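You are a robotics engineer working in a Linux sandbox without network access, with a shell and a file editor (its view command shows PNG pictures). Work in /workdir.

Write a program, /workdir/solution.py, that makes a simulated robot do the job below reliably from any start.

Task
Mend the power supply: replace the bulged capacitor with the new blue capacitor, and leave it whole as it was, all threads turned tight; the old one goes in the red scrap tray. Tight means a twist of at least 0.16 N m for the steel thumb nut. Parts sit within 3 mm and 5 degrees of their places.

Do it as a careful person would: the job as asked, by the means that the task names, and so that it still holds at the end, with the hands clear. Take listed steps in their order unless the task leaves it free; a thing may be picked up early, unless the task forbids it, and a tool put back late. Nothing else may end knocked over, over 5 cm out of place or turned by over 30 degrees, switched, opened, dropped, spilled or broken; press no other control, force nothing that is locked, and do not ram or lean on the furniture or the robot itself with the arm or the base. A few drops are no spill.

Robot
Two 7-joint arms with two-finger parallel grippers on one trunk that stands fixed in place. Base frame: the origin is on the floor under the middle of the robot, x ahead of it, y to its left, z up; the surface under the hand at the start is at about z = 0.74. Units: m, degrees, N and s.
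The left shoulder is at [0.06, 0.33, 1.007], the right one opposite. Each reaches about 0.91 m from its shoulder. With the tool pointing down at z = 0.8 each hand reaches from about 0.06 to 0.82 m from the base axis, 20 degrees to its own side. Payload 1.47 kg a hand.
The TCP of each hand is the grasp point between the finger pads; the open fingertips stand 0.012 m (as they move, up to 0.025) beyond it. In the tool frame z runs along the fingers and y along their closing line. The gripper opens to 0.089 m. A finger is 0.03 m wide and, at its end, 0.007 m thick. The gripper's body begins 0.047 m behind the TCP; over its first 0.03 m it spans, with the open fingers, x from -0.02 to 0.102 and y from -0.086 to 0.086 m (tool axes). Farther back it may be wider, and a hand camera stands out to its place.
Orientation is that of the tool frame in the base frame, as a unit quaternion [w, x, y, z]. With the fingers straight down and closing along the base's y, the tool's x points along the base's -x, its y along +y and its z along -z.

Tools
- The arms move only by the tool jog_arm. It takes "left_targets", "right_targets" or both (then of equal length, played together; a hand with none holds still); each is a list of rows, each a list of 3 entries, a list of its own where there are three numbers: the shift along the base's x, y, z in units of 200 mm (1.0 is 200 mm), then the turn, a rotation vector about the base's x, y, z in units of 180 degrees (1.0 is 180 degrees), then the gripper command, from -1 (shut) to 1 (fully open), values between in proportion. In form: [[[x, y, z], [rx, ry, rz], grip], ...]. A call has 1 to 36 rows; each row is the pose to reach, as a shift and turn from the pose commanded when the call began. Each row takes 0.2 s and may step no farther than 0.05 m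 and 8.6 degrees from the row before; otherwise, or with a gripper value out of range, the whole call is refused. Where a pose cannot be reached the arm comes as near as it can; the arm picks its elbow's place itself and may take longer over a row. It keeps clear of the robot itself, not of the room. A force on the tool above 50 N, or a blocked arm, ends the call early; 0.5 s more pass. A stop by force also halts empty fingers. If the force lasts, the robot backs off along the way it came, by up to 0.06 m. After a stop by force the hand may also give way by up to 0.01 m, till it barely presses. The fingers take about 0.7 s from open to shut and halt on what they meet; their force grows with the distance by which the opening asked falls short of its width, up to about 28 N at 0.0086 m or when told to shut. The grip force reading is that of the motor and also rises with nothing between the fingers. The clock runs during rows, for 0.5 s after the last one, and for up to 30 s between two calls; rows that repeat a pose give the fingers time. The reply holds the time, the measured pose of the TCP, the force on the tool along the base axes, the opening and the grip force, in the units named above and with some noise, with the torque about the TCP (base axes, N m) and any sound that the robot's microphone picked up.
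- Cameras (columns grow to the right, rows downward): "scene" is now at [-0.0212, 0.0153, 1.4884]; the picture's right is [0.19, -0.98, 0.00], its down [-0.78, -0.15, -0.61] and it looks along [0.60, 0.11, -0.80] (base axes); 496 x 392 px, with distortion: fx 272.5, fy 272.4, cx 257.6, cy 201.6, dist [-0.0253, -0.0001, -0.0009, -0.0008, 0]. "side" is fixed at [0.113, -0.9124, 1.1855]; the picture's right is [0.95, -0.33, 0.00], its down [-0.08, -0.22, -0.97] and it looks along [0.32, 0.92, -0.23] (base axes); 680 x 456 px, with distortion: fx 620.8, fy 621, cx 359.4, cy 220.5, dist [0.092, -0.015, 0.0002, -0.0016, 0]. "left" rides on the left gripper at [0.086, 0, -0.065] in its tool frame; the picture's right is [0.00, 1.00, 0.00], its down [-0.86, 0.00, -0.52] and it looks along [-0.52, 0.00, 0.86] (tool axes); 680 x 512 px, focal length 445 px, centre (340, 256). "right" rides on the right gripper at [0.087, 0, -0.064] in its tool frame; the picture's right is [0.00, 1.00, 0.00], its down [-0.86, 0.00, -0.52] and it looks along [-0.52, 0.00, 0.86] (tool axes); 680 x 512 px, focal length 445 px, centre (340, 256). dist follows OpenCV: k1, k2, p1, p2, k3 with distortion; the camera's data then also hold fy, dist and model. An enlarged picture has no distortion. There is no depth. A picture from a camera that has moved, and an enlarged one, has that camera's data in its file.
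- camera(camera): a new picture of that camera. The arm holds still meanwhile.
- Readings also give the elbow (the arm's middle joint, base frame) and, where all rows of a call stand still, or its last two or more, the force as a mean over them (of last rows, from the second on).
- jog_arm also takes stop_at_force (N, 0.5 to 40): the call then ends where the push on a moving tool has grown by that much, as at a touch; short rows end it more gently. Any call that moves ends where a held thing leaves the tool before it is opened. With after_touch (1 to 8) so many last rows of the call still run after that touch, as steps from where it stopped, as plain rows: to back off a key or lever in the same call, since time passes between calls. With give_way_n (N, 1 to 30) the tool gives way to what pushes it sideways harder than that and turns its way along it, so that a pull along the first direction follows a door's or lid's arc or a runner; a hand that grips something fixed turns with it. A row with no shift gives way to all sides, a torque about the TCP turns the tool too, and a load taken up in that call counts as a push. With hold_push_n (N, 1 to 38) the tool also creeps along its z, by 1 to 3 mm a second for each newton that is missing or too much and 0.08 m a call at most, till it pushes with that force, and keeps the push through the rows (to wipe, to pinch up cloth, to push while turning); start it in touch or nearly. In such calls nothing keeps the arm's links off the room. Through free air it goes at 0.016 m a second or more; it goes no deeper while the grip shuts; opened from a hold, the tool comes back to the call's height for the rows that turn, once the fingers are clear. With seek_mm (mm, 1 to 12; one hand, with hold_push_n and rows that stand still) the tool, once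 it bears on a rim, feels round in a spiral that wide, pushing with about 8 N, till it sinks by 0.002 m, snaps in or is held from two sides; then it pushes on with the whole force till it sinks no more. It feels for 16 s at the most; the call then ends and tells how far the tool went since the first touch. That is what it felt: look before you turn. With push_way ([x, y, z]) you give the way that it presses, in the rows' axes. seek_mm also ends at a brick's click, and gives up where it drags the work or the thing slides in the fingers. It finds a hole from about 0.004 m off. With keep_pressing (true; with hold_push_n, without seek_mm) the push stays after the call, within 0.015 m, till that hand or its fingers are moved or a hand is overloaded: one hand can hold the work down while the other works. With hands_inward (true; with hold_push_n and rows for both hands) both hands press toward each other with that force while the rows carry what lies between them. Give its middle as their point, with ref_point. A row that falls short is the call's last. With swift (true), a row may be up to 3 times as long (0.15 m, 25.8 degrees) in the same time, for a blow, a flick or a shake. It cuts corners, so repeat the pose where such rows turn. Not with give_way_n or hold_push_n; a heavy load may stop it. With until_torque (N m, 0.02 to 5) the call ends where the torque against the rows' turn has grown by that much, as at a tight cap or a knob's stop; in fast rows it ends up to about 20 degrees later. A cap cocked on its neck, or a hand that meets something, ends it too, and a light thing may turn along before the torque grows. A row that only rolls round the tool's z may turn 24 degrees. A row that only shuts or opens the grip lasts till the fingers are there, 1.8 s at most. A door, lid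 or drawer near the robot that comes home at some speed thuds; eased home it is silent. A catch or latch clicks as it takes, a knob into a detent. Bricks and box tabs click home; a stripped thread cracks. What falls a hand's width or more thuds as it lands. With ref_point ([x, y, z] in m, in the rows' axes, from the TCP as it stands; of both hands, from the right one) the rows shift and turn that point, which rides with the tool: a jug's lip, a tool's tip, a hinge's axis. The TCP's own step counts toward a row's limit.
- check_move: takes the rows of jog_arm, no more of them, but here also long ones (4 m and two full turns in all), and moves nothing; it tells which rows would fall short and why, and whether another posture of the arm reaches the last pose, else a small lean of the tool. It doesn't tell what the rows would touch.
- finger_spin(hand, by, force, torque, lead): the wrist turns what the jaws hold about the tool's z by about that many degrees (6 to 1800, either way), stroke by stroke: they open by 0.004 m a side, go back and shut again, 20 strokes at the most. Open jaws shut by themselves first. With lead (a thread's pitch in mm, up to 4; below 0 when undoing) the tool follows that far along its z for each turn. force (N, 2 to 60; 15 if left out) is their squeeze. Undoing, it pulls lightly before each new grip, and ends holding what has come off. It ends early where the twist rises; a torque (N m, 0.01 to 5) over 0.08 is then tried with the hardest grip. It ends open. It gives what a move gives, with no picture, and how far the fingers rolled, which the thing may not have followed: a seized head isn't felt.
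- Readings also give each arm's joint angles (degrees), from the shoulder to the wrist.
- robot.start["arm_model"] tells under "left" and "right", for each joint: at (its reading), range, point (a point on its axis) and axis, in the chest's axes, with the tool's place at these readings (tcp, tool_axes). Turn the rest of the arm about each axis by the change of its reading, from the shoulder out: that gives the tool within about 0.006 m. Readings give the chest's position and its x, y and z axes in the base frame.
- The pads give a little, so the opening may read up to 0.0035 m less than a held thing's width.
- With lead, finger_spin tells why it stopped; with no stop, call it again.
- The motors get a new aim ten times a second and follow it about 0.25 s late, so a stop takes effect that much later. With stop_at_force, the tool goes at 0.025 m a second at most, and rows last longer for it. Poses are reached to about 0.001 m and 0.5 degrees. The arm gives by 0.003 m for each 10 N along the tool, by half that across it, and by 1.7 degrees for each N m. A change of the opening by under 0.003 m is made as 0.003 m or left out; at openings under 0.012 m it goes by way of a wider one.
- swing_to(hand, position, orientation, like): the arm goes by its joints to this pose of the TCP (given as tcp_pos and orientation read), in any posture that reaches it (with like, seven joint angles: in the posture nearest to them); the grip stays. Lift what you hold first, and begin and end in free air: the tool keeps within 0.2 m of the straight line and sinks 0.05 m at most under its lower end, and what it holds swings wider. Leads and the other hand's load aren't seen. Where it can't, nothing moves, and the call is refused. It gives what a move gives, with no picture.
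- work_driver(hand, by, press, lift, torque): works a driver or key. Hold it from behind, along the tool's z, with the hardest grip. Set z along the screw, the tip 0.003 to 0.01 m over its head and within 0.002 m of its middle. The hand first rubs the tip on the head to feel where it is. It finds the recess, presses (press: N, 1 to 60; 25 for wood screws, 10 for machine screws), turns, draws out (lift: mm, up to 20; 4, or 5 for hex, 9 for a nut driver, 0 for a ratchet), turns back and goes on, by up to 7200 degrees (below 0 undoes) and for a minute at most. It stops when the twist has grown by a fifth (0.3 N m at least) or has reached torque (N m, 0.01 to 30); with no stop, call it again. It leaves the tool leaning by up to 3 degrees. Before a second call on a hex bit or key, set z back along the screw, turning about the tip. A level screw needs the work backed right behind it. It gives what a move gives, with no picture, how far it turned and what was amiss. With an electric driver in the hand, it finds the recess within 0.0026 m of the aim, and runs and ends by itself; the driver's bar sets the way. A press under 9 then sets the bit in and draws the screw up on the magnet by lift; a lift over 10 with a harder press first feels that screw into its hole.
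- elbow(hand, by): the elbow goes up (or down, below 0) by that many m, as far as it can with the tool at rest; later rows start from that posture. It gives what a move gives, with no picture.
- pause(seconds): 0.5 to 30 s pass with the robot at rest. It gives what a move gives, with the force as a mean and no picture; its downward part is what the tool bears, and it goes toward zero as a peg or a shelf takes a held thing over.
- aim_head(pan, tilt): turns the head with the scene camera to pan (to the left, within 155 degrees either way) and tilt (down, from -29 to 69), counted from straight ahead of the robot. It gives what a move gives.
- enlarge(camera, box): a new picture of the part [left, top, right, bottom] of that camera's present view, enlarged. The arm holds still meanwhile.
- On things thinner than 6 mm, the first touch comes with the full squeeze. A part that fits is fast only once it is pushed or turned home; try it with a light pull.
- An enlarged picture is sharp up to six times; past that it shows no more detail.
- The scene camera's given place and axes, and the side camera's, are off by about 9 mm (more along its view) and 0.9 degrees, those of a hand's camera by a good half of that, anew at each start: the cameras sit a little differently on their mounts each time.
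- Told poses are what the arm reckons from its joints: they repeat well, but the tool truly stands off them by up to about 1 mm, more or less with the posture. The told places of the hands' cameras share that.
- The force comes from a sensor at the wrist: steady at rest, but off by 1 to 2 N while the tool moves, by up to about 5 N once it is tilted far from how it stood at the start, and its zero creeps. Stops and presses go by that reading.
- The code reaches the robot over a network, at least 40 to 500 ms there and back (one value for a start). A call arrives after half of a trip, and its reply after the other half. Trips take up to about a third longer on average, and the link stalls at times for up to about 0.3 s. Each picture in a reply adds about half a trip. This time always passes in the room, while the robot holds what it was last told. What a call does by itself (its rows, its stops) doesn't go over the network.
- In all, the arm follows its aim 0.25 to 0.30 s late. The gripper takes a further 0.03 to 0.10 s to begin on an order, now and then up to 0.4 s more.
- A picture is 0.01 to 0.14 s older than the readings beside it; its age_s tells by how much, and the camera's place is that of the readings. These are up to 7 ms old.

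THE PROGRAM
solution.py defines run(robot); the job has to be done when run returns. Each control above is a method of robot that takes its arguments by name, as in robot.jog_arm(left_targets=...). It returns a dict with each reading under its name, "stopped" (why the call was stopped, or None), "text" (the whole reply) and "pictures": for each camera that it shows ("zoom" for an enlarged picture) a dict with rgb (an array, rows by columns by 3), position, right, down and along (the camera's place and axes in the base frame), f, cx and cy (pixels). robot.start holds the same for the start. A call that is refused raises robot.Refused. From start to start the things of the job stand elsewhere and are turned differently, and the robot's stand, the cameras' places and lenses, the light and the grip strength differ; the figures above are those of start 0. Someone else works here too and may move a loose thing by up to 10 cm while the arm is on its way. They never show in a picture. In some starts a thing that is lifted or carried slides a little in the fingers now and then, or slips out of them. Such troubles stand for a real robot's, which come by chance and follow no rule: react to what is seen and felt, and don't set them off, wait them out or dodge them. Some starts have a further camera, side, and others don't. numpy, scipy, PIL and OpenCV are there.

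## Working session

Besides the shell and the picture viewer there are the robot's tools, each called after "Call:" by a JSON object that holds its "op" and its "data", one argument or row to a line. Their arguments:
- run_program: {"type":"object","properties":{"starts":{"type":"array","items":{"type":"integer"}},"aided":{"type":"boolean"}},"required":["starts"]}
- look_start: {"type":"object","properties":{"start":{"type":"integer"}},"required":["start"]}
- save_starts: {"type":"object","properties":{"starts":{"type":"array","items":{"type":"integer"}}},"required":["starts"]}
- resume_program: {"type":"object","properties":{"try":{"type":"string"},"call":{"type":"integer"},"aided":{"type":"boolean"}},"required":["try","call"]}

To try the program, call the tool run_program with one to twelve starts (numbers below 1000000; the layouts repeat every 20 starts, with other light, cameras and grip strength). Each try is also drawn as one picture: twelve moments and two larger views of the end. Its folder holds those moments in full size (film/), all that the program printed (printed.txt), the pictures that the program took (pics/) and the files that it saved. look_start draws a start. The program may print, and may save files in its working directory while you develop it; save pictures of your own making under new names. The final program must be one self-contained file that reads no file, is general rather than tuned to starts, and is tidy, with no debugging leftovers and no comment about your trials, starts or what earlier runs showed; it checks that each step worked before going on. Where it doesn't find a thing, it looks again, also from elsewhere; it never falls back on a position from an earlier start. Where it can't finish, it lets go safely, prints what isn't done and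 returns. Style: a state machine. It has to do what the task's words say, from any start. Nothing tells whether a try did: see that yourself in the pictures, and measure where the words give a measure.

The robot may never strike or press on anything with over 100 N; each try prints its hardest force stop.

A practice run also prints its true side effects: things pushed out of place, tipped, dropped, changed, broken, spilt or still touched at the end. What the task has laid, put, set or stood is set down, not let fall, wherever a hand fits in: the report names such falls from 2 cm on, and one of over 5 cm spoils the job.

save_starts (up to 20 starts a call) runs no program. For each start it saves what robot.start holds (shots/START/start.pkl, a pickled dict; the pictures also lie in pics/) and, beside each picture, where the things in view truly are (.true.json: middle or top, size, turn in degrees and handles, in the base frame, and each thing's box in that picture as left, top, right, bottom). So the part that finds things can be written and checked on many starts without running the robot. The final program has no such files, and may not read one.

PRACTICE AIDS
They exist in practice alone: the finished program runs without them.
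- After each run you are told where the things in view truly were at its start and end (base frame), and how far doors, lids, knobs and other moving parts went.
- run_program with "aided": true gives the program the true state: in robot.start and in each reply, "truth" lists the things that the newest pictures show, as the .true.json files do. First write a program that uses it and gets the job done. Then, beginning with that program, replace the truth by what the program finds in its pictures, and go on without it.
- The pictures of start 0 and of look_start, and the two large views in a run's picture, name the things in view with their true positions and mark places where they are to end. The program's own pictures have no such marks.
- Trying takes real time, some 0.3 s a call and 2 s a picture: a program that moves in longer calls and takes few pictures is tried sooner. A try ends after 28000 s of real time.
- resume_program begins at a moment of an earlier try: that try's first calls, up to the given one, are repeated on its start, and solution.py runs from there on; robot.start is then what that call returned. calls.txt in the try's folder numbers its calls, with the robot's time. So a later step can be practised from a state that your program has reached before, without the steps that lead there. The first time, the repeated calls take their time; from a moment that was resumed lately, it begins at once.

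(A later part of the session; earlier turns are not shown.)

```bash
cd /workdir && cat src/50_parts.py
```

```text
# ---------------------------------------------------------------- the parts and the room for them

@dataclass(frozen=True)
class Grip:
    """A way to take a part: the tool's yaw against the part's, its pitch, its slide toward the camera's side,
    the play of the open jaws, and how much deeper than usual the fingers go."""
    yaw: float
    pitch: float = 0.0
    slide: float = 0.0
    play: float = 0.007
    deeper: float = 0.0


@dataclass(eq=False)
class Part:
    """A thing of the job. Its frame lies in the middle of its top.

    home is its pose in the supply's frame, pose where it lies loose, spot where it is to be set down. While it is
    lost it has no pose: last is where it went missing, and refuted holds the poses where it turned out not to be.
    """
    name: str
    shape: Shape
    depth: float = 0.0
    home: Pose = None
    pose: Pose = None
    spot: Pose = None
    fitted: bool = False
    lying_shape: Shape = None
    arm: Arm = None
    pitch: float = 0.0
    twist: float = 0.0
    last: Pose = None
    refuted: tuple = ()
    hemmed_in: bool = False
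    in_the_way: bool = False

    @property
    def corners(self):
        points = np.vstack(self.shape.solids)
        return points.min(axis=0), points.max(axis=0)

    @property
    def height(self):
        return -self.corners[0][2]

    @property
    def half_width(self):
        return self.corners[1][1]

    @property
    def points(self):
        low, high = self.corners
        return lattice(*(np.linspace(a, b, 2 + int((b - a) / step)) for a, b, step in zip(low, high, (0.025, 0.03, 0.07))))

    def box(self, pose):
        """The level box around it in a pose."""
        frame = Pose.level(pose.pos, pose.yaw)
        points = frame.inner(pose.outer(np.vstack(self.shape.solids)))
        return box_between(frame, points.min(axis=0), points.max(axis=0))

    def surroundings(self, pose, margin):
        frame, half = self.box(pose)
        return frame, half + [margin, margin, 0.1]

    def boxes(self, pose):
        """The room that it takes up: the tray is hollow."""
        if self.shape is not TRAY:
            return [self.box(pose)]
        low, high = self.corners
        inner_low, inner_high = low + [0.008, 0.008, TRAY_FLOOR_Z - BENCH_Z], high - 0.008
        return [*(box_between(pose, low, np.where(axis, inner_low, high)) for axis in np.eye(3)),
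                *(box_between(pose, np.where(axis, inner_high, low), high) for axis in np.eye(3)[:2])]

    def floor(self, pose):
        frame, half = self.box(pose)
        return frame.pos[2] - half[2]

    def lose(self, pose):
        self.fitted, self.pose, self.last, self.twist = False, None, pose, 0.0

    def lies(self, pose):
        """Whether it is a round thing on its side."""
        return bool(self.lying_shape) and pose.axes[2, 2] < 0.5

    def askew(self, pose):
        """Whether it is a plate that does not lie flat on the bench."""
        return self.shape in PLATES and not pose.near(self.resting(pose.pos, pose.yaw), 0.001, 1)

    @property
    def astray(self):
        """Whether it is loose and not known to rest on the bare bench."""
        return not self.fitted and (self.pose is None or self.askew(self.pose) or self.floor(self.pose) > BENCH_Z + 0.002)

    def resting(self, place, yaw=0.0, lying=False, floor=BENCH_Z):
        """Its pose when it rests on a level."""
        if lying:
            return Pose(at_height(place, floor + self.half_width), turn(UP * yaw) @ LYING)
        return Pose.level(at_height(place, floor + self.height), yaw)

    def width(self, pose, grip):
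        """Its size along the closing line of the jaws."""
        if self.lies(pose):
            return self.height if grip.yaw % 180 == 0 else 2 * self.half_width
        roll = math.asin(abs(pose.axes[2, 1]))
        return 2 * self.half_width * math.cos(roll) + self.height * math.sin(roll)

    def tool_pose(self, pose, grip):
        """The tool's pose for a grip: its axis runs through the part, its fingers end at the part's depth."""
        width, axes = self.width(pose, grip), tool_axes(pose.yaw + grip.yaw, grip.pitch)
        if self.lies(pose):
            point = pose.outer([0, 0, (-self.height if width == self.height else self.shape.solids[0][:, 2].min()) / 2])
            point, below = point - heading(pose.yaw + grip.yaw) * grip.slide, self.half_width - 0.0006
        else:
            point = pose.outer(-heading(grip.yaw) * grip.slide - UP * self.depth / 2)
            below = np.abs(pose.axes[2]) @ [0, self.half_width, self.depth / 2] + grip.deeper
        slant = math.radians(abs(grip.pitch))
        return Pose(point - axes[:, 2] * (tip_length(width) - (below - 0.015 * math.sin(slant)) / math.cos(slant)), axes)


def on_bench(tool):
    """The tool's pose, raised as far as it takes to keep the fingertips out of the bench."""
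    return tool.moved(UP * max(0.0, BENCH_Z - 0.001 - tool.outer(hand_points(0.04))[:, 2].min()))


def box_between(frame, low, high):
    """A box as the frame in its middle and its half sizes."""
    return frame @ Pose.level(np.add(low, high) / 2), np.subtract(high, low) / 2


class Clutter:
    """Level boxes to keep clear of."""

    def __init__(self, boxes):
        self.boxes = boxes

    def gaps(self, points):
        """The distance from each point to the nearest box; below zero inside one."""
        least = np.inf
        for frame, half in self.boxes:
            outside = np.abs(frame.inner(points)) - half
            least = np.minimum(least, np.linalg.norm(np.maximum(outside, 0), axis=-1) + np.minimum(outside.max(axis=-1), 0))
        return least

    def gap(self, points):
        return float(self.gaps(points).min())

    def floors(self, points):
        """The height of the topmost surface under each point."""
        return np.max([np.where((np.abs(frame.inner(points)) < half)[..., :2].all(axis=-1), frame.pos[2] + half[2], BENCH_Z)
                       for frame, half in self.boxes], axis=0)

    def headroom(self, points):
        """How far each set of points has to rise to pass over the bench and the boxes."""
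        floors = np.max([np.where(np.linalg.norm(np.maximum(np.abs(frame.inner(points)) - half, 0)[..., :2], axis=-1) < 0.015,
                                  frame.pos[2] + half[2], BENCH_Z) for frame, half in self.boxes], axis=0)
        return (floors + 0.017 - points[..., 2]).max(axis=-1)

    def above(self, z):
        return Clutter([(frame, half) for frame, half in self.boxes if frame.pos[2] + half[2] > z])

    def shows(self, points, eye):
        """Whether no box stands between each point and the eye."""
        rays = (eye - points) / (eye - points)[:, 2:]
        return self.gaps(points + np.arange(0, 0.1, 0.008)[:, None, None] * rays).min(axis=0) > -0.005


class Bench:
    """What is known of the bench: the supply's frame (x along its studs, y to its back), the parts, the edges."""
    CHASSIS = (((-0.135, -0.041, 0), (0.135, 0.13, DECK_Z)),
               ((-0.117, 0.06, 0), (-0.033, 0.122, BENCH_Z + 0.12)), ((0.052, 0.066, 0), (0.108, 0.12, BENCH_Z + 0.11)),
               ((-0.091, -0.009, 0), (-0.073, 0.009, STUD_TIP_Z)), ((0.073, -0.009, 0), (0.091, 0.009, STUD_TIP_Z)))
    BEHIND_SUPPLY = (((-0.25, 0.17, 0), (0.3, 0.5, BENCH_Z + 0.1)), ((-0.25, 0.21, 0), (0.3, 0.5, BENCH_Z + 0.27)))

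    def __init__(self, arms):
        self.arms = arms
        self.supply = self.front = self.left = None
        self.blocked, self.misses = [], []
        self.sockets = [Pose.level([index * SOCKET_PITCH, 0, CAP_TOP_Z], -90) for index in (-1, 0, 1)]
        self.nuts = [Part(f"{side} thumb nut", NUT, 0.012, Pose.level([sign * STUD_SPAN / 2, 0, NUT_TOP_Z]), fitted=True,
                          lying_shape=LYING_NUT) for side, sign in (("left", -1), ("right", 1))]
        self.plates = [Part(name, shape, depth, Pose.level([0, 0, CAP_TOP_Z + rise]), fitted=True)
                       for name, shape, depth, rise in (("cover", COVER, 0.022, 0.013), ("insulating strip", STRIP, 0.0036, 0.01),
                                                        ("clamp bar", BAR, 0.0055, 0.006))]
        self.old = Part("bulged capacitor", OLD_CAP, 0.025, self.sockets[1], fitted=True, lying_shape=LYING_OLD_CAP)
        self.new = Part("new capacitor", NEW_CAP, 0.025, self.sockets[1], lying_shape=LYING_NEW_CAP)
        self.tray, self.block = Part("scrap tray", TRAY), Part("block", BLOCK)
        self.parts = [*self.nuts, *self.plates, self.old, self.new, self.tray, self.block]

    def clutter(self, *ignored, booked=()):
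        boxes = [box_between(self.supply, low, high) for low, high in self.CHASSIS + self.BEHIND_SUPPLY]
        boxes += [self.new.box(self.supply @ socket) for socket in self.sockets if not socket.near(self.new.home, 0.01, 180)]
        for part in self.parts:
            if part not in ignored and (part.fitted or part.pose):
                boxes += part.boxes(self.supply @ part.home if part.fitted else part.pose)
        return Clutter(boxes + list(booked))

    def home(self, part, arm=None):
        return (arm or part.arm).supply @ part.home

    # ---- grips

    def sweep(self, nut):
        """Half of the angle through which one stroke turns the nut."""
        return 55 if nut.pitch else 130

    def home_strain(self, part, grip):
        """How awkward it is for the part's arm to work on it in the supply with this grip."""
        home = self.home(part)
        if part.shape is NUT:
            middle = part.arm.easy_yaw(home.pos)
            return max(part.arm.strain(part.tool_pose(Pose.level(home.pos, middle + side * self.sweep(part)), Grip(0, part.pitch)), 0.03)
                       for side in (-1, 1))
        return part.arm.strain(part.tool_pose(home, grip), 0.035 + part.height)

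    def home_grips(self, part):
        """The grips that suit the part's place in the supply, each with its cost."""
        if part.shape is NUT:
            strain = self.home_strain(part, None)
            return [(strain, Grip(yaw, part.pitch)) for yaw in range(0, 360, 20)]
        if part.lying_shape:
            grips = [(abs(skew) / 20, Grip(yaw + skew, part.pitch)) for yaw in (90, -90) for skew in (0, 12, -12, 24, -24)]
        else:
            grips = [(0.0, Grip(yaw, slide=0.012)) for yaw in (0, 180)]
        return [(cost + self.home_strain(part, grip), grip) for cost, grip in grips]

    def assign(self, part):
        """Choose the arm that works on the part in the supply, and how far its hand has to lean to get there."""
        options = []
        for part.arm, part.pitch in itertools.product(self.arms, (0,) if part in self.plates else (0, 14, 20, 26)):
            cost = min(cost for cost, _ in self.home_grips(part)) + part.pitch / 12
            options.append((cost + 0.2 * flat_distance(self.home(part).pos, part.arm.shoulder), part.arm, part.pitch))
        cost, part.arm, part.pitch = min(options, key=lambda option: option[0])
        if cost == math.inf:
            raise Trouble(f"the place of the {part.name} is out of reach")

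    def in_tray(self, part):
        tray = self.tray
        return bool(part.pose and tray.pose) and all(abs(tray.pose.inner(part.box(part.pose)[0].pos)[:2]) < tray.corners[1][:2])

    def useful_grips(self, part, pose):
        """The arms and grips with which the part's next step can be done straight away, each with its cost."""
        if part is self.old:
            return self.any_grips(part, pose)
        if part.lies(pose):
            return [(0.0, arm, Grip(-90, 45)) for arm in self.arms]
        return [(cost, part.arm, grip) for cost, grip in self.home_grips(part) if cost < math.inf]

    def any_grips(self, part, pose):
        """The arms and grips that will do to move the part to a better place, each with its cost."""
        if part in self.plates:
            grips = itertools.product((0, 180), (0, 20), np.linspace(-0.08, 0.08, 17))
        elif part.lies(pose):
            grips = itertools.product((0, 90, 180, -90), (0, 20, -20), (0, 0.007, -0.007))
        else:
            grips = itertools.product(range(0, 360, 20), (0, 20), (0,))
        return [(abs(pitch) / 40 + abs(slide) * 10 + (slide / 0.06) ** 4 + (play < 0.005), arm, Grip(yaw, pitch, slide, play))
                for (yaw, pitch, slide), play, arm in itertools.product(grips, (0.007, 0.0035), self.arms)]

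    def hand_gap(self, clutter, tool, opening):
        return min(clutter.gap(tool.outer(hand_points(opening))), tool.outer(HAND_BODY)[:, 2].min() - BENCH_Z)

    def best_grip(self, part, pose, options, clutter, least_gap=0.004):
        """The cheapest of the options that the arm can reach with room for the hand, as (arm, grip), or None."""
        best = math.inf, None
        for cost, arm, grip in options:
            tool = part.tool_pose(pose, grip)
            misses = sum(tool.near(miss, 0.005, 8) for miss in self.misses)
            cost += arm.strain(tool, HOVER) + 0.3 * flat_distance(tool.pos, arm.shoulder) + 2 * misses
            if cost < best[0] and misses < 2:
                cost += arm.way_to(tool)
                width = part.width(pose, grip)
                opening = width + 2 * grip.play
                around = clutter.above(tool.outer(hand_points(opening))[:, 2].min() + 0.003)
                gap = self.hand_gap(around, tool, opening)
                cost += max(0.0, 0.014 - gap) * 150 + 4 * math.exp(-max(gap, -0.01) / 0.0025)
                if gap >= least_gap and cost < best[0] and around.gap(tool.outer(pinch_points(width, opening))) > -0.0015:
                    best = cost, (arm, grip)
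        return best[1]

    def hindrance(self, part):
        """A loose neighbour that can be taken away and without which a hand could get at the part, or None."""
        for other in (*self.nuts, self.new, self.old, *self.plates[::-1]):
            if (other is not part and other.pose and not other.fitted and not other.hemmed_in and not self.in_tray(other)
                    and flat_distance(other.pose.pos, part.pose.pos) < 0.25
                    and self.best_grip(part, part.pose, self.any_grips(part, part.pose), self.clutter(part, other), 0.001)
                    and self.best_grip(other, other.pose, self.any_grips(other, other.pose), self.clutter(other), -0.003)):
                return other
        return None

    def best_drag(self, part):
        """How to slide a hemmed-in part to where a hand can get at it: (arm, tool pose on its top, shift), or None."""
        pose, clutter = part.pose, self.clutter(part)
        around, middle = clutter.above(part.floor(pose) + 0.003), pose.outer([0, 0, -part.height / 2])
        summit = middle + UP * part.half_width if part.lies(pose) else pose.pos
        tops = [summit + pose.axes[:, 0] * slide for slide in ((0, 0.03, -0.03, 0.06, -0.06) if part.shape in PLATES else (0,))]
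        tools = [Pose(top + UP * tip_length(0.0), tool_axes(pose.yaw + yaw)) for top in tops for yaw in (0, 90, 180, 270)]
        tightest = min(self.margins(pose.outer(part.points), around), 0.002) - 0.002
        for distance, angle in itertools.product((0.02, 0.04, 0.07, 0.1), range(0, 360, 30)):
            way = np.outer(np.linspace(0, distance, 6), heading(pose.yaw + angle))
            if (self.margins(pose.outer(part.points) + way[:, None], around).min() < tightest
                    or clutter.floors(middle + way[-1]) < clutter.floors(middle) - 0.03
                    or not self.best_grip(part, pose.moved(way[-1]), self.any_grips(part, pose), clutter, 0.006)):
                continue
            for tool, arm in itertools.product(tools, self.arms):
                if all(arm.strain(tool.moved(shift), HOVER) < 2 and self.hand_gap(clutter, tool.moved(shift), 0.0) > 0.002 for shift in way):
                    return arm, tool, way[-1]
        return None

    # ---- places to put things

    def inland(self, points):
        """How far inside the bench's edges the points lie."""
        return (self.supply.inner(points)[..., :2] + [self.left, self.front]).min(axis=-1)

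    def margins(self, points, clutter):
        """For each set of points, the room between it and other things or the bench's edge."""
        return np.minimum(clutter.gaps(points), self.inland(points) - 0.005).min(axis=-1)

    def spot_cost(self, part, arm, hold, spot, clutter, room, limit=math.inf):
        """How awkward it is to set the part down there and take it up again; hold is the tool in the part's frame."""
        tool = on_bench(spot @ hold)
        cost = arm.strain(tool, HOVER) + (1.5 * arm.way_to(tool) if arm.loaded else 0.0)
        if cost >= limit:
            return math.inf
        gap = self.hand_gap(clutter, tool, (arm.load_width or 2 * part.half_width) + 0.014)
        cost += max(0.0, 0.016 - gap) * 100
        fits = gap > room - 0.004 and cost < limit and self.best_grip(part, spot, self.useful_grips(part, spot), clutter, room - 0.002)
        return cost if fits else math.inf

    def free_spot(self, part, arm, hold, clutter, lying=False, pull=None, room=0.009):
        """The best pose on the bench with so much room around, or None: near the supply, or packed toward pull."""
        places = self.supply.outer(lattice(np.arange(-self.left, 0.6, 0.0125), np.arange(-self.front, 0.16, 0.0125), (0,)))
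        takers = [arm] if lying or part is self.old else [arm, part.arm]
        stretch = np.max([np.linalg.norm((places - taker.shoulder)[:, :2], axis=1) for taker in takers], axis=0)
        places, stretch = places[stretch < 0.72], stretch[stretch < 0.72]
        ample = 0.05 if part is self.new else 0.03
        roll_off = np.maximum(0.12 - self.inland(places), 0) * (5 if part in self.plates else 25)
        options = []
        for yaw in self.supply.yaw + np.arange(0, 180, 15):
            points = places[:, None] + part.resting(np.zeros(3), yaw, lying).outer(part.points)
            gaps = self.margins(points, clutter)
            if pull is None:
                costs = (1.5 * np.maximum(ample - gaps, 0) / ample + 2 * np.linalg.norm(places - self.supply.pos, axis=1)
                         + 4 * np.maximum(stretch - 0.58, 0) + roll_off)
            else:
                costs = -40 * (points @ pull).min(axis=1)
            options += [(cost, place, yaw) for cost, place in zip(costs[gaps > room], places[gaps > room])]
        least, best = math.inf, None
        for cost, place, yaw in sorted(options, key=lambda option: option[0]):
            if cost >= least - 0.1:
                break
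            for flip in (0, 180):
                spot = part.resting(place, yaw + flip, lying)
                if lying and self.margins(spot.outer(part.points), clutter) < room:
                    continue
                total = cost + self.spot_cost(part, arm, hold, spot, clutter, room, least - 0.1 - cost)
                if total < least:
                    least, best = total, spot
        return best

    def home_grip(self, part):
        return min(self.home_grips(part), key=lambda option: option[0])[1]

    def lifting_grip(self, plate):
        """On the studs there is room to grip a thin plate deep; for the bar it lies between the capacitors."""
        grip = self.home_grip(plate)
        return Grip(grip.yaw, slide=0.021 if plate.shape is BAR else grip.slide, deeper=0.008 * (plate.shape is not COVER))

    def book_spots(self):
        """Plan where the plates will lie while they are off."""
        for pull in [None, *(heading(self.supply.yaw + angle) for angle in (0, 180, 90, -90, 45, -45, 135, -135))]:
            booked = []
            for plate in self.plates:
                home = self.home(plate)
                hold = home.inverse() @ plate.tool_pose(home, self.lifting_grip(plate))
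                plate.spot = self.free_spot(plate, plate.arm, hold, self.clutter(self.new, booked=booked), pull=pull)
                booked += [plate.box(plate.spot)] if plate.spot else []
            if len(booked) == len(self.plates):
                return

    def parking_spot(self, part, arm, hold, lying):
        """Where to set the part down: its booked spot if that is still free, else one that spares the other bookings."""
        barred = self.blocked + [other.surroundings(other.pose, 0.04) for other in self.parts if other.hemmed_in and other.pose]
        lost = [other for other in self.parts if other is not part and other.last and not (other.fitted or other.pose)]
        clutter = self.clutter(part, booked=barred)
        if (part.spot and part.lies(part.spot) == lying and self.margins(part.spot.outer(part.points), clutter) > 0.004
                and self.spot_cost(part, arm, hold, part.spot, clutter, 0.007) < math.inf):
            return part.spot
        waiting = [plate for plate in self.plates if plate.spot and plate is not part and not lying]
        plates = [plate.box(plate.spot) for plate in waiting]
        fingers = [(plate.spot, np.array([0.025, plate.half_width + 0.035, 0.06])) for plate in waiting]
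        for booked, room, doubt in ((plates + fingers, 0.009, 0.1), (plates, 0.009, 0.08), (plates, 0.006, 0.06),
                                    ([], 0.009, 0.03), ([], 0.005, 0.0)):
            booked = booked + barred + [other.surroundings(other.last, doubt) for other in lost]
            spot = self.free_spot(part, arm, hold, self.clutter(part, booked=booked), lying, room=room)
            if spot:
                return spot
        return None
```

```bash
cd /workdir && sed -n 1,420p src/60_job.py
```

```text
# ---------------------------------------------------------------- the job

class State(Enum):
    SURVEY = auto()
    CALIBRATE = auto()
    PLAN = auto()
    SEARCH = auto()
    REVIEW = auto()
    FETCH = auto()
    MAKE_ROOM = auto()
    DRAG_OUT = auto()
    PARK = auto()
    UNDO_NUT = auto()
    LIFT_OFF = auto()
    FIND_OLD = auto()
    UNPLUG = auto()
    SCRAP_OLD = auto()
    CHECK_TRAY = auto()
    PLUG_IN = auto()
    PUT_ON = auto()
    START_NUT = auto()
    TIGHTEN = auto()
    INSPECT = auto()
    RECOVER = auto()
    GIVE_UP = auto()
    DONE = auto()


class Repair:
    """The state machine. Each state is a method of the same name that returns the next state or raises Trouble."""
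    MOST_TROUBLES, MOST_VISITS = 5, 14

    def __init__(self, robot):
        self.link = Link(robot)
        self.arms = [Arm(self.link, side) for side in ("left", "right")]
        self.bench = Bench(self.arms)
        self.part = self.grip = self.hold = self.bump = None
        self.scrapped = False
        self.troubles, self.visits = Counter(), Counter()

    def run(self, state=State.SURVEY):
        while state is not State.DONE:
            step = state, self.part
            self.visits[step] += 1
            if self.visits[step] > self.MOST_VISITS and state not in (State.PLAN, State.GIVE_UP):
                state = State.GIVE_UP
            try:
                state = getattr(self, state.name.lower())()
            except Trouble as trouble:
                print(f"{state.name.lower()}: {trouble}")
                self.troubles[step] += 1
                state = State.RECOVER if self.troubles[step] < self.MOST_TROUBLES else State.GIVE_UP

    # ---- moving about

    def use(self, arm):
        """Hand the work to an arm; the other one goes out of the way."""
        if arm is not self.arm:
            self.rest()
            self.arm = arm

    def rest(self):
        self.travel(self.arm.rest_pose)

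    def travel(self, goal, opening=None):
        """Go to a pose in free air. If the hand meets something on the way, bump says where it was heading."""
        arm = self.arm
        arm.opening = arm.opening if opening is None else opening
        earlier_bump, self.bump = self.bump, goal
        for last_try in (False, True):
            arm.follow(self.low_way(goal) if self.hold else self.high_way(goal), swift=not self.hold)
            arm.raise_elbow()
            if last_try or not arm.twisted or self.hold and arm.pose.near(goal, 0.008, 5):
                break
            arm.untwist()
        if not arm.pose.near(goal, 0.008, 5):
            raise Trouble(f"the {arm.side} arm fell short of its goal")
        self.bump = earlier_bump

    def high_way(self, goal):
        """The empty hand goes up, over everything and down."""
        arm, start = self.arm, self.arm.aim
        points = hand_points(max(arm.opening, arm.width))
        sweep = np.array([pose.at(0.0).outer(points) for pose in [start, *arm.route(start, goal, step=0.015, swing=6)]])
        height = np.clip(self.bench.clutter().headroom(sweep).max(), BENCH_Z + 0.09, BENCH_Z + 0.37)
        ends = [pose if height < pose.pos[2] + 0.002 else arm.drawn_in(pose.at(height)) for pose in (start, goal)]
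        return line(start, ends[0].pos, 0.03) + arm.route(*ends, swing=16) + line(ends[1], goal.pos, 0.025)

    def low_way(self, goal):
        """A load stays as low as things allow, also if it droops, so that it cannot fall far; it is turned where it is lowest."""
        arm, start, clutter = self.arm, self.arm.aim, self.bench.clutter(self.part)
        tip, droops = UP * tip_length(arm.width), (0, 30, 60) if abs(self.grip.slide) > 0.035 else (0,)
        points = np.vstack([hand_points(arm.width), *((self.hold.inner(self.part.points) - tip)
                                                      @ turn([0, -droop * np.sign(self.grip.slide), 0]) + tip for droop in droops)])
        turns, ways = [start, *arm.route(start, goal, swing=1)], []
        for first, last in ((0, 1), (0, 0.5), (0.5, 1)):
            chain = [Pose(at_height(start.pos + (goal.pos - start.pos) * t, 0.0),
                          turns[round(np.interp(t, (first, last), (0, len(turns) - 1)))].axes) for t in np.linspace(0, 1, 100)]
            needs = ndimage.maximum_filter1d(clutter.headroom(np.array([pose.outer(points) for pose in chain])), 3)
            needs = np.array([start.pos[2], *np.ceil(needs.clip(max=BENCH_Z + 0.37) / 0.008) * 0.008, goal.pos[2]])
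            heights = np.minimum(np.maximum.accumulate(needs), np.maximum.accumulate(needs[::-1])[::-1])[1:-1]
            ways.append(pace([start, *(pose.at(height) for pose, height in zip(chain, heights)), goal], 0.03, 8))
        way = min(ways, key=lambda way: sum(pose.pos[2] - min(start.pos[2], goal.pos[2]) + 0.02 + 9 * (abs(arm.wrist_angle(pose)) > 160)
                                            for pose in way))
        return [arm.drawn_in(pose) for pose in way[:-1]] + way[-1:]

    def look_at(self, point, height, afresh=False):
        """Take a hand camera's picture of a point from above; afresh asks for another side than the present one."""
        clutter, views = self.bench.clutter(), []
        for arm, wrist in itertools.product(self.arms, range(-135, 136, 15)):
            yaw = arm.easy_yaw(point) + wrist
            wanted = Pose(at_height(point, height) + (0.06 - 0.4 * (height - point[2])) * heading(yaw), tool_axes(yaw))
            pose = arm.drawn_in(wanted)
            cost = (min(arm.strain(pose), 9) / 3 + arm.way_to(pose) + 20 * flat_distance(pose.pos, wanted.pos)
                    + 300 * max(0.0, 0.015 - clutter.gap(pose.outer(hand_points(JAW_OPEN))))
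                    + 3 * (afresh and abs(wrap(yaw - split_axes(self.arm.pose.axes)[0])) < 80))
            views.append((cost, arm, pose))
        _, arm, pose = min(views, key=lambda view: view[0])
        self.use(arm)
        self.travel(pose, JAW_OPEN)
        return arm.look()

    def look_round(self, place, afresh=False):
        """Two wide pictures of a place from different sides."""
        return [self.look_at(at_height(place, BENCH_Z + 0.03), BENCH_Z + 0.27, afresh) for afresh in (afresh, True)]

    # ---- seeing

    def sight(self, picture, part, around, radius, swing=180, floor=BENCH_Z):
        """The best sighting of a loose part that rests on a level within radius of a pose."""
        others, sightings = self.bench.clutter(part), []

        def possible(places):
            if floor > BENCH_Z + 0.01:
                return abs(others.floors(places) - floor) < 0.003
            if part.shape.size < 0.06:
                return others.shows(places, picture.eye) & (others.gaps(places - UP * 0.006) > -0.003)
            return others.gaps(places - UP * 0.002) > -0.015

        for toppled in (False, True) if part.lying_shape else (False,):
            lying = part.lies(around) != toppled
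            sightings.append(picture.find(part.lying_shape if lying else part.shape, part.resting(around.pos, around.yaw, lying, floor),
                                          radius + part.height * toppled, 180 if toppled else swing,
                                          possible if radius > 0.03 or toppled else None))
            if radius < 0.03 and sightings[0].merit > 0.72:
                break
        best = max(sightings, key=lambda sighting: sighting.merit + 0.08 * (part.lies(sighting.pose) == part.lies(around)))
        beneath = others.floors(part.box(best.pose)[0].pos) - floor
        if 0.002 < beneath < 0.008 and part is not self.bench.tray:
            ray = picture.eye - best.pose.pos
            return picture.fit(best.shape, best.pose.moved(ray * beneath / ray[2]))
        return best

    def locate(self, picture, part, radius=0.13):
        """Look for a loose part where it was, then on the bench around there. Tells whether it was found."""
        if part.askew(part.pose):
            picture.screen = self.bench.clutter(part)
            sighting = picture.find(part.shape, part.pose, 0.012)
            found = sighting.merit > 0.4
        else:
            sighting = self.sight(picture, part, part.pose, 0.02, 12, part.floor(part.pose))
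            if sighting.merit < 0.66:
                sighting = max(sighting, self.sight(picture, part, part.pose, radius), key=lambda seen: seen.merit)
            found = sighting.sure or sighting.merit > 0.45 and sighting.pose.near(part.pose, 0.004, 3)
        if found:
            part.pose = sighting.pose
        else:
            part.refuted += (part.pose,)
            part.lose(part.pose)
        return found

    def keep_track(self, picture, radius):
        """Follow up the other loose things in a picture, as far as it shows them well."""
        for other in self.bench.parts:
            if other is self.part or other.astray and other is not self.bench.old or other.fitted or other.pose is None:
                continue
            pixel = picture.project(other.pose.pos)
            if all(-60 < pixel) and all(pixel < np.add(picture.rgb.shape[1::-1], 60)):
                picture.screen = self.bench.clutter(other)
                sighting = self.sight(picture, other, other.pose, 0.015, 8, other.floor(other.pose))
                if sighting.merit < 0.55 and radius:
                    sighting = self.sight(picture, other, other.pose, radius)
                other.pose = sighting.pose if sighting.merit > 0.7 and sighting.seen > 0.5 else other.pose
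        picture.screen = None

    def facing_stripe(self, picture, cap):
        """An upright capacitor's pose with x toward its stripe; where its top glares, from another side."""
        for further in range(4):
            pose = stripe_pose(picture, cap)
            if pose:
                return pose
            picture = self.look_at(cap.pos, cap.pos[2] + 0.065 + 0.012 * further, afresh=True)
        raise Trouble("the capacitor's stripe does not show")

    def candidates(self, pictures, part, around):
        """The poses that a lost part may have in two pictures, on the bench or on other things; the likeliest first."""
        others = self.bench.clutter(part)
        if part.shape in PLATES:
            for picture in pictures:
                picture.screen = others
            sightings = pictures[0].find_askew(pictures[1], part.shape, around.pos, 0.16)
            best = max(sightings, key=lambda sighting: sighting.merit)
            flat = pictures[0].fit(part.shape, part.resting(best.pose.pos, best.pose.yaw), also=pictures[1:])
            sightings = [flat] if flat.merit > best.merit - 0.08 and flat.pose.near(best.pose, 0.006, 15) else sightings
            sightings = [sighting for sighting in sightings if sighting.merit > 0.48]
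        else:
            tops = [(frame, math.hypot(*half[:2]) + 0.02, frame.pos[2] + half[2]) for frame, half in others.above(BENCH_Z + 0.012).boxes
                    if part is not self.bench.tray and 0.02 < min(half[:2]) < 0.1 and flat_distance(frame.pos, around.pos) < 0.17]
            sightings = [self.sight(picture, part, frame, radius, floor=floor)
                         for picture in pictures for frame, radius, floor in [(around, 0.17, BENCH_Z), *tops]]
            sightings = [sighting for sighting in sightings if sighting.sure]
        return [sighting.pose for sighting in sorted(sightings, key=lambda sighting: -sighting.merit)
                if sum(sighting.pose.near(pose, 0.008, 180) for pose in part.refuted) < 1 + (sighting.merit > 0.7)]

    def measure_hold(self):
        """See how the part sits in the fingers."""
        part, picture, tool = self.part, self.arm.look(at_load=True), self.arm.pose
        guess = tool @ self.hold.inverse()
        if part.shape in PLATES:
            hole = min(stud_places(guess, guess.pos[2]), key=lambda place: flat_distance(place, picture.eye))
            mark = picture.find(HOLE, Pose.level(hole), 0.012, free_height=True)
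            if not mark.sure:
                raise Trouble(f"the hole of the {part.name} does not show in the fingers")
            sighting = picture.fit(part.shape, guess.moved(at_height(mark.pose.pos - hole, 0.0)))
        else:
            sighting = picture.find(part.shape, guess, 0.012)
        tilts = [tool.axes[:, 1]] * (part.shape in PLATES)
        slid = picture.fit(part.shape, sighting.pose, (14, 8, 5, 3, 2), free_height=True, tilts=tilts)
        if slid.support > sighting.support and not slid.pose.near(sighting.pose, 0.002, 3):
            sighting = slid
        if sighting.support < 0.4:
            raise Trouble(f"the {part.name} does not sit well in the fingers")
        pose = part is self.bench.new and cross_pose(picture, sighting.pose) or sighting.pose
        self.hold = pose.inverse() @ tool

    # ---- taking and leaving

    def close_on(self, pose, grip, by_touch=False):
        """Lower the open jaws round the part from above its pose, and shut them. A fallen plate is gripped deep."""
        arm, part = self.arm, self.part
        tool, width, askew = part.tool_pose(pose, grip), part.width(pose, grip), not part.fitted and part.askew(pose)
        growth = (tip_length(width) - tip_length(arm.opening)) * -tool.axes[2, 2] + 0.0005
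        shortfall = 0.004 + abs(pose.axes[2, 1]) * 0.01 if askew else np.clip(0.4 * part.depth, 0.002, 0.009) + grip.deeper
        self.bench.misses.append(tool)
        met = arm.feel(tool.moved(-UP * (0.009 if askew else (growth + 0.004) * by_touch)), gentle=0.016 if askew else 0.008)
        if met < (by_touch and not askew) or arm.pose.pos[2] > tool.pos[2] + shortfall:
            self.bump = pose
            raise Trouble(f"the fingers did not get down round the {part.name}")
        if met:
            arm.rise(growth)
        full_width = 2 * part.half_width
        arm.squeeze(*((min(part.height, full_width), math.hypot(part.height, full_width)) if askew else (width, width)))
        self.bench.misses.pop()
        self.take_over(pose, grip)

    def take_over(self, pose, grip):
        """Note that the jaws hold the part, which they have centred; a plate that they hold flat they have levelled."""
        arm, part, tool = self.arm, self.part, self.arm.pose
        part.fitted, part.spot, part.refuted = False, part.spot if part.fitted or part.astray else pose, ()
        if not part.lies(pose):
            roll = math.degrees(math.asin(pose.axes[2, 1]))
            held = math.copysign(min(math.degrees(math.acos(min((arm.width + 0.002) / 2 / part.half_width, 1))), 35), roll)
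            pose = pose.moved(-tool.axes[:, 1] * tool.inner(pose.pos)[1], pose.axes[:, 0] * (held * (part.shape in PLATES) - roll))
        self.grip, self.hold, arm.load_width = grip, pose.inverse() @ tool, arm.width

    def let_go(self):
        """Open the jaws gently and draw the hand back along its fingers."""
        arm = self.arm
        width, self.hold = arm.width, None
        arm.jaws(width + 0.0055)
        arm.jaws(min(width + 0.014, JAW_OPEN))
        back = line(arm.aim, arm.aim.outer([0, 0, -0.032]), 0.011)
        arm.follow(back + line(back[-1], back[-1].pos + UP * (HOVER - 0.032), 0.02))

    def set_down(self, spot):
        """Carry the part to a pose and leave it there once it touches."""
        arm, tool = self.arm, on_bench(spot @ self.hold)
        doubt = 0.02 if self.part.pose and self.part.askew(self.part.pose) else 0.0
        leeway = (0.02 if self.part.shape in PLATES else min(self.part.depth - 0.003, 0.013)) + doubt + 0.008 * bool(self.bench.blocked)
        self.bench.blocked.append(self.part.box(spot))
        self.travel(tool.moved(UP * (0.025 + doubt)))
        met = arm.feel(tool.moved(-UP * (0.008 + doubt / 2)), gentle=0.022 + 1.5 * doubt)
        if not met or arm.pose.pos[2] > tool.pos[2] + leeway:
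            self.bump = spot
            raise Trouble(f"the {self.part.name} did not come to rest where it should")
        self.bench.blocked.pop()
        self.part.pose = spot
        self.let_go()

    def is_fast(self, free, lead_in=()):
        """After the poses of lead_in, pull lightly at what the jaws hold. If it is loose, it ends 10 mm higher."""
        arm = self.arm
        path = [arm.aim, *lead_in]
        arm.follow(path + [path[-1].moved(UP * 0.002)] * 3)
        return free - arm.support > 1.8 or arm.feel(arm.aim.moved(UP * 0.008), force=4)

    def unload(self, free):
        """Rise until the tool bears no more than it did in free air."""
        for _ in range(5):
            if self.arm.support - free < 1:
                break
            self.arm.rise(0.0003 * (self.arm.support - free))

    # ---- states: getting to know the bench

    def survey(self):
        for self.arm in self.arms:
            self.arm.opening = JAW_OPEN
            self.arm.follow(self.arm.route(self.arm.aim, self.arm.rest_pose, swing=16), swift=True)
            self.arm.raise_elbow()
        bench, cover = self.bench, self.bench.plates[0]
        for pan in (None, 0, 35, -35):
            if pan is not None:
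                self.link.call("aim_head", pan=pan, tilt=50)
            scene = Picture(self.link.call("camera", camera="scene")["pictures"]["scene"])
            sighting = scene.find(COVER, cover.home.moved([0.5, 0, 0]), 0.4, 180, reaches=(4, 2, 1.5))
            if sighting.sure:
                break
        else:
            raise Trouble("the supply does not show")
        facing_away = sighting.pose.axes[:, 1] @ sighting.pose.pos < 0
        bench.supply = Pose.level(at_height(sighting.pose.pos, 0.0), sighting.pose.yaw + 180 * facing_away)
        bench.front = bench_edge(scene, bench.supply, -bench.supply.axes[:, 1], (-0.1, 0.4))
        bench.left = bench_edge(scene, bench.supply, -bench.supply.axes[:, 0], (-0.15, 0.2))
        middle = bench.supply @ Pose.level([0.05, -0.08, BENCH_Z])
        pixels = scene.project(middle.outer(oblong(0.5, 0.44))).clip(0, np.array(scene.rgb.shape[1::-1]) - 1)
        box = [int(value) for value in (*pixels.min(axis=0), *pixels.max(axis=0))]
        close = Picture(self.link.call("enlarge", camera="scene", box=box)["pictures"]["zoom"])
        for part in (bench.tray, bench.block, bench.new):
            sighting = self.sight(close, part, middle, 0.3)
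            part.pose = sighting.pose if sighting.sure else None
        return State.CALIBRATE

    def calibrate(self):
        bench = self.bench
        for arm in self.arms[::-1]:
            if arm.supply:
                continue
            self.use(arm)
            near, far = sorted(stud_places(bench.supply, NUT_TOP_Z), key=lambda place: flat_distance(place, arm.shoulder))
            along = min((bench.supply.yaw, bench.supply.yaw + 180), key=lambda yaw: abs(wrap(yaw - arm.easy_yaw(near))))
            self.travel(arm.drawn_in(Pose((near + far) / 2 + UP * 0.115 - 0.025 * heading(along), tool_axes(along))), JAW_OPEN)
            pictures = [arm.look()]
            cover = pictures[0].find(COVER, bench.supply @ bench.plates[0].home, 0.06, 8, reaches=(24, 12, 6, 4), free_height=True)
            if cover.merit < 0.3:
                raise Trouble(f"the cover does not show to the {arm.side} hand")
            rough = cover.pose.at(0.0)
            near = min(stud_places(rough, NUT_TOP_Z), key=lambda place: flat_distance(place, near))
            order = 1 if arm.wrist_angle(arm.pose) < 0 else -1
            for wrist, offset in ((-120, (0, 0, 0.035)), (-60, (0.06, 0.025, 0.04)), (0, (0, 0, 0.035)),
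                                  (60, (0.06, -0.025, 0.04)), (120, (0, 0, 0.035))):
                axes = tool_axes(arm.easy_yaw(near) + order * wrist)
                self.travel(arm.drawn_in(Pose(near - axes @ offset, axes)))
                pictures.append(arm.look())
            arm.mount, arm.supply = adjust_mount(pictures, rough)
            for part in (bench.tray, bench.block, bench.new):
                part.pose = part.pose and arm.supply @ bench.supply.inverse() @ part.pose
            bench.supply = arm.supply
        for part in (*bench.nuts, *bench.plates, bench.new):
            bench.assign(part)
        bench.book_spots()
        return State.PLAN

    def plan(self):
        """Choose the next part and what to do with it."""
        bench = self.bench
        if bench.supply is None:
            return State.SURVEY
        if bench.new.arm is None:
            return State.CALIBRATE
        strays = ([part for part in bench.parts if part.in_the_way]
                  or [part for part in (*bench.plates, *bench.nuts, bench.new)
                      if part.astray and not (part.shape is NUT and self.troubles[State.SEARCH, part])])
        if bench.tray.pose is None:
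            steps = [(bench.tray, True, State.SEARCH)]
        elif self.bump:
            steps = [(None, True, State.REVIEW)]
        elif strays:
            steps = [(min(strays, key=lambda part: self.troubles[State.SEARCH, part] + self.troubles[State.FETCH, part]), True, State.FETCH)]
        elif not bench.new.fitted:
            steps = [(bench.new, bench.new.lies(bench.new.pose), State.FETCH),
                     *((nut, nut.fitted, State.UNDO_NUT) for nut in bench.nuts),
                     *((plate, plate.fitted, State.LIFT_OFF) for plate in bench.plates),
                     (bench.old, bench.old.fitted, State.FIND_OLD),
                     (bench.old, not self.scrapped, State.FETCH),
                     (bench.new, True, State.FETCH)]
        else:
            steps = [*((plate, not plate.fitted, State.FETCH) for plate in bench.plates[::-1]),
                     *(step for nut in bench.nuts[::-1]
                       for step in ((nut, not nut.fitted, State.FETCH), (nut, nut.twist < SURELY_TIGHT, State.TIGHTEN))),
                     (bench.old, not self.scrapped, State.FETCH),
                     (None, True, State.INSPECT)]
        self.part, _, state = next(step for step in steps if step[1])
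        return state

    def search(self):
        """Look for a lost part: on the studs if it was lost there, then from above in widening circles."""
        part, bench = self.part, self.bench
        last = part.last or bench.supply @ Pose.level([0.05, -0.12, BENCH_Z])
        if part in bench.nuts + bench.plates and flat_distance(last.pos, bench.home(part).pos) < 0.02:
            part.fitted = (self.nut_on_stud() if part.shape is NUT else self.plate_on_studs()) is not None
            if part.fitted:
                return State.PLAN
        rings = [last.pos + radius * heading(angle) for radius, step in ((0.02, 360), (0.18, 60), (0.36, 40))
                 for angle in range(0, 360, step)]
        rings = [place for place in rings if bench.inland(place) > -0.02 and bench.supply.inner(place)[1] < 0.18 and place[0] > 0.25]
        pictures = []
        for place in [last.pos, *rings]:
            pictures = self.look_round(place, afresh=bool(pictures))
            for picture in pictures:
                self.keep_track(picture, 0.0)
            part.pose = next(iter(self.candidates(pictures, part, Pose.level(place, last.yaw))), None)
            if part.pose:
                return State.PLAN
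        raise Trouble(f"the {part.name} is nowhere to be seen")

    def review(self):
```

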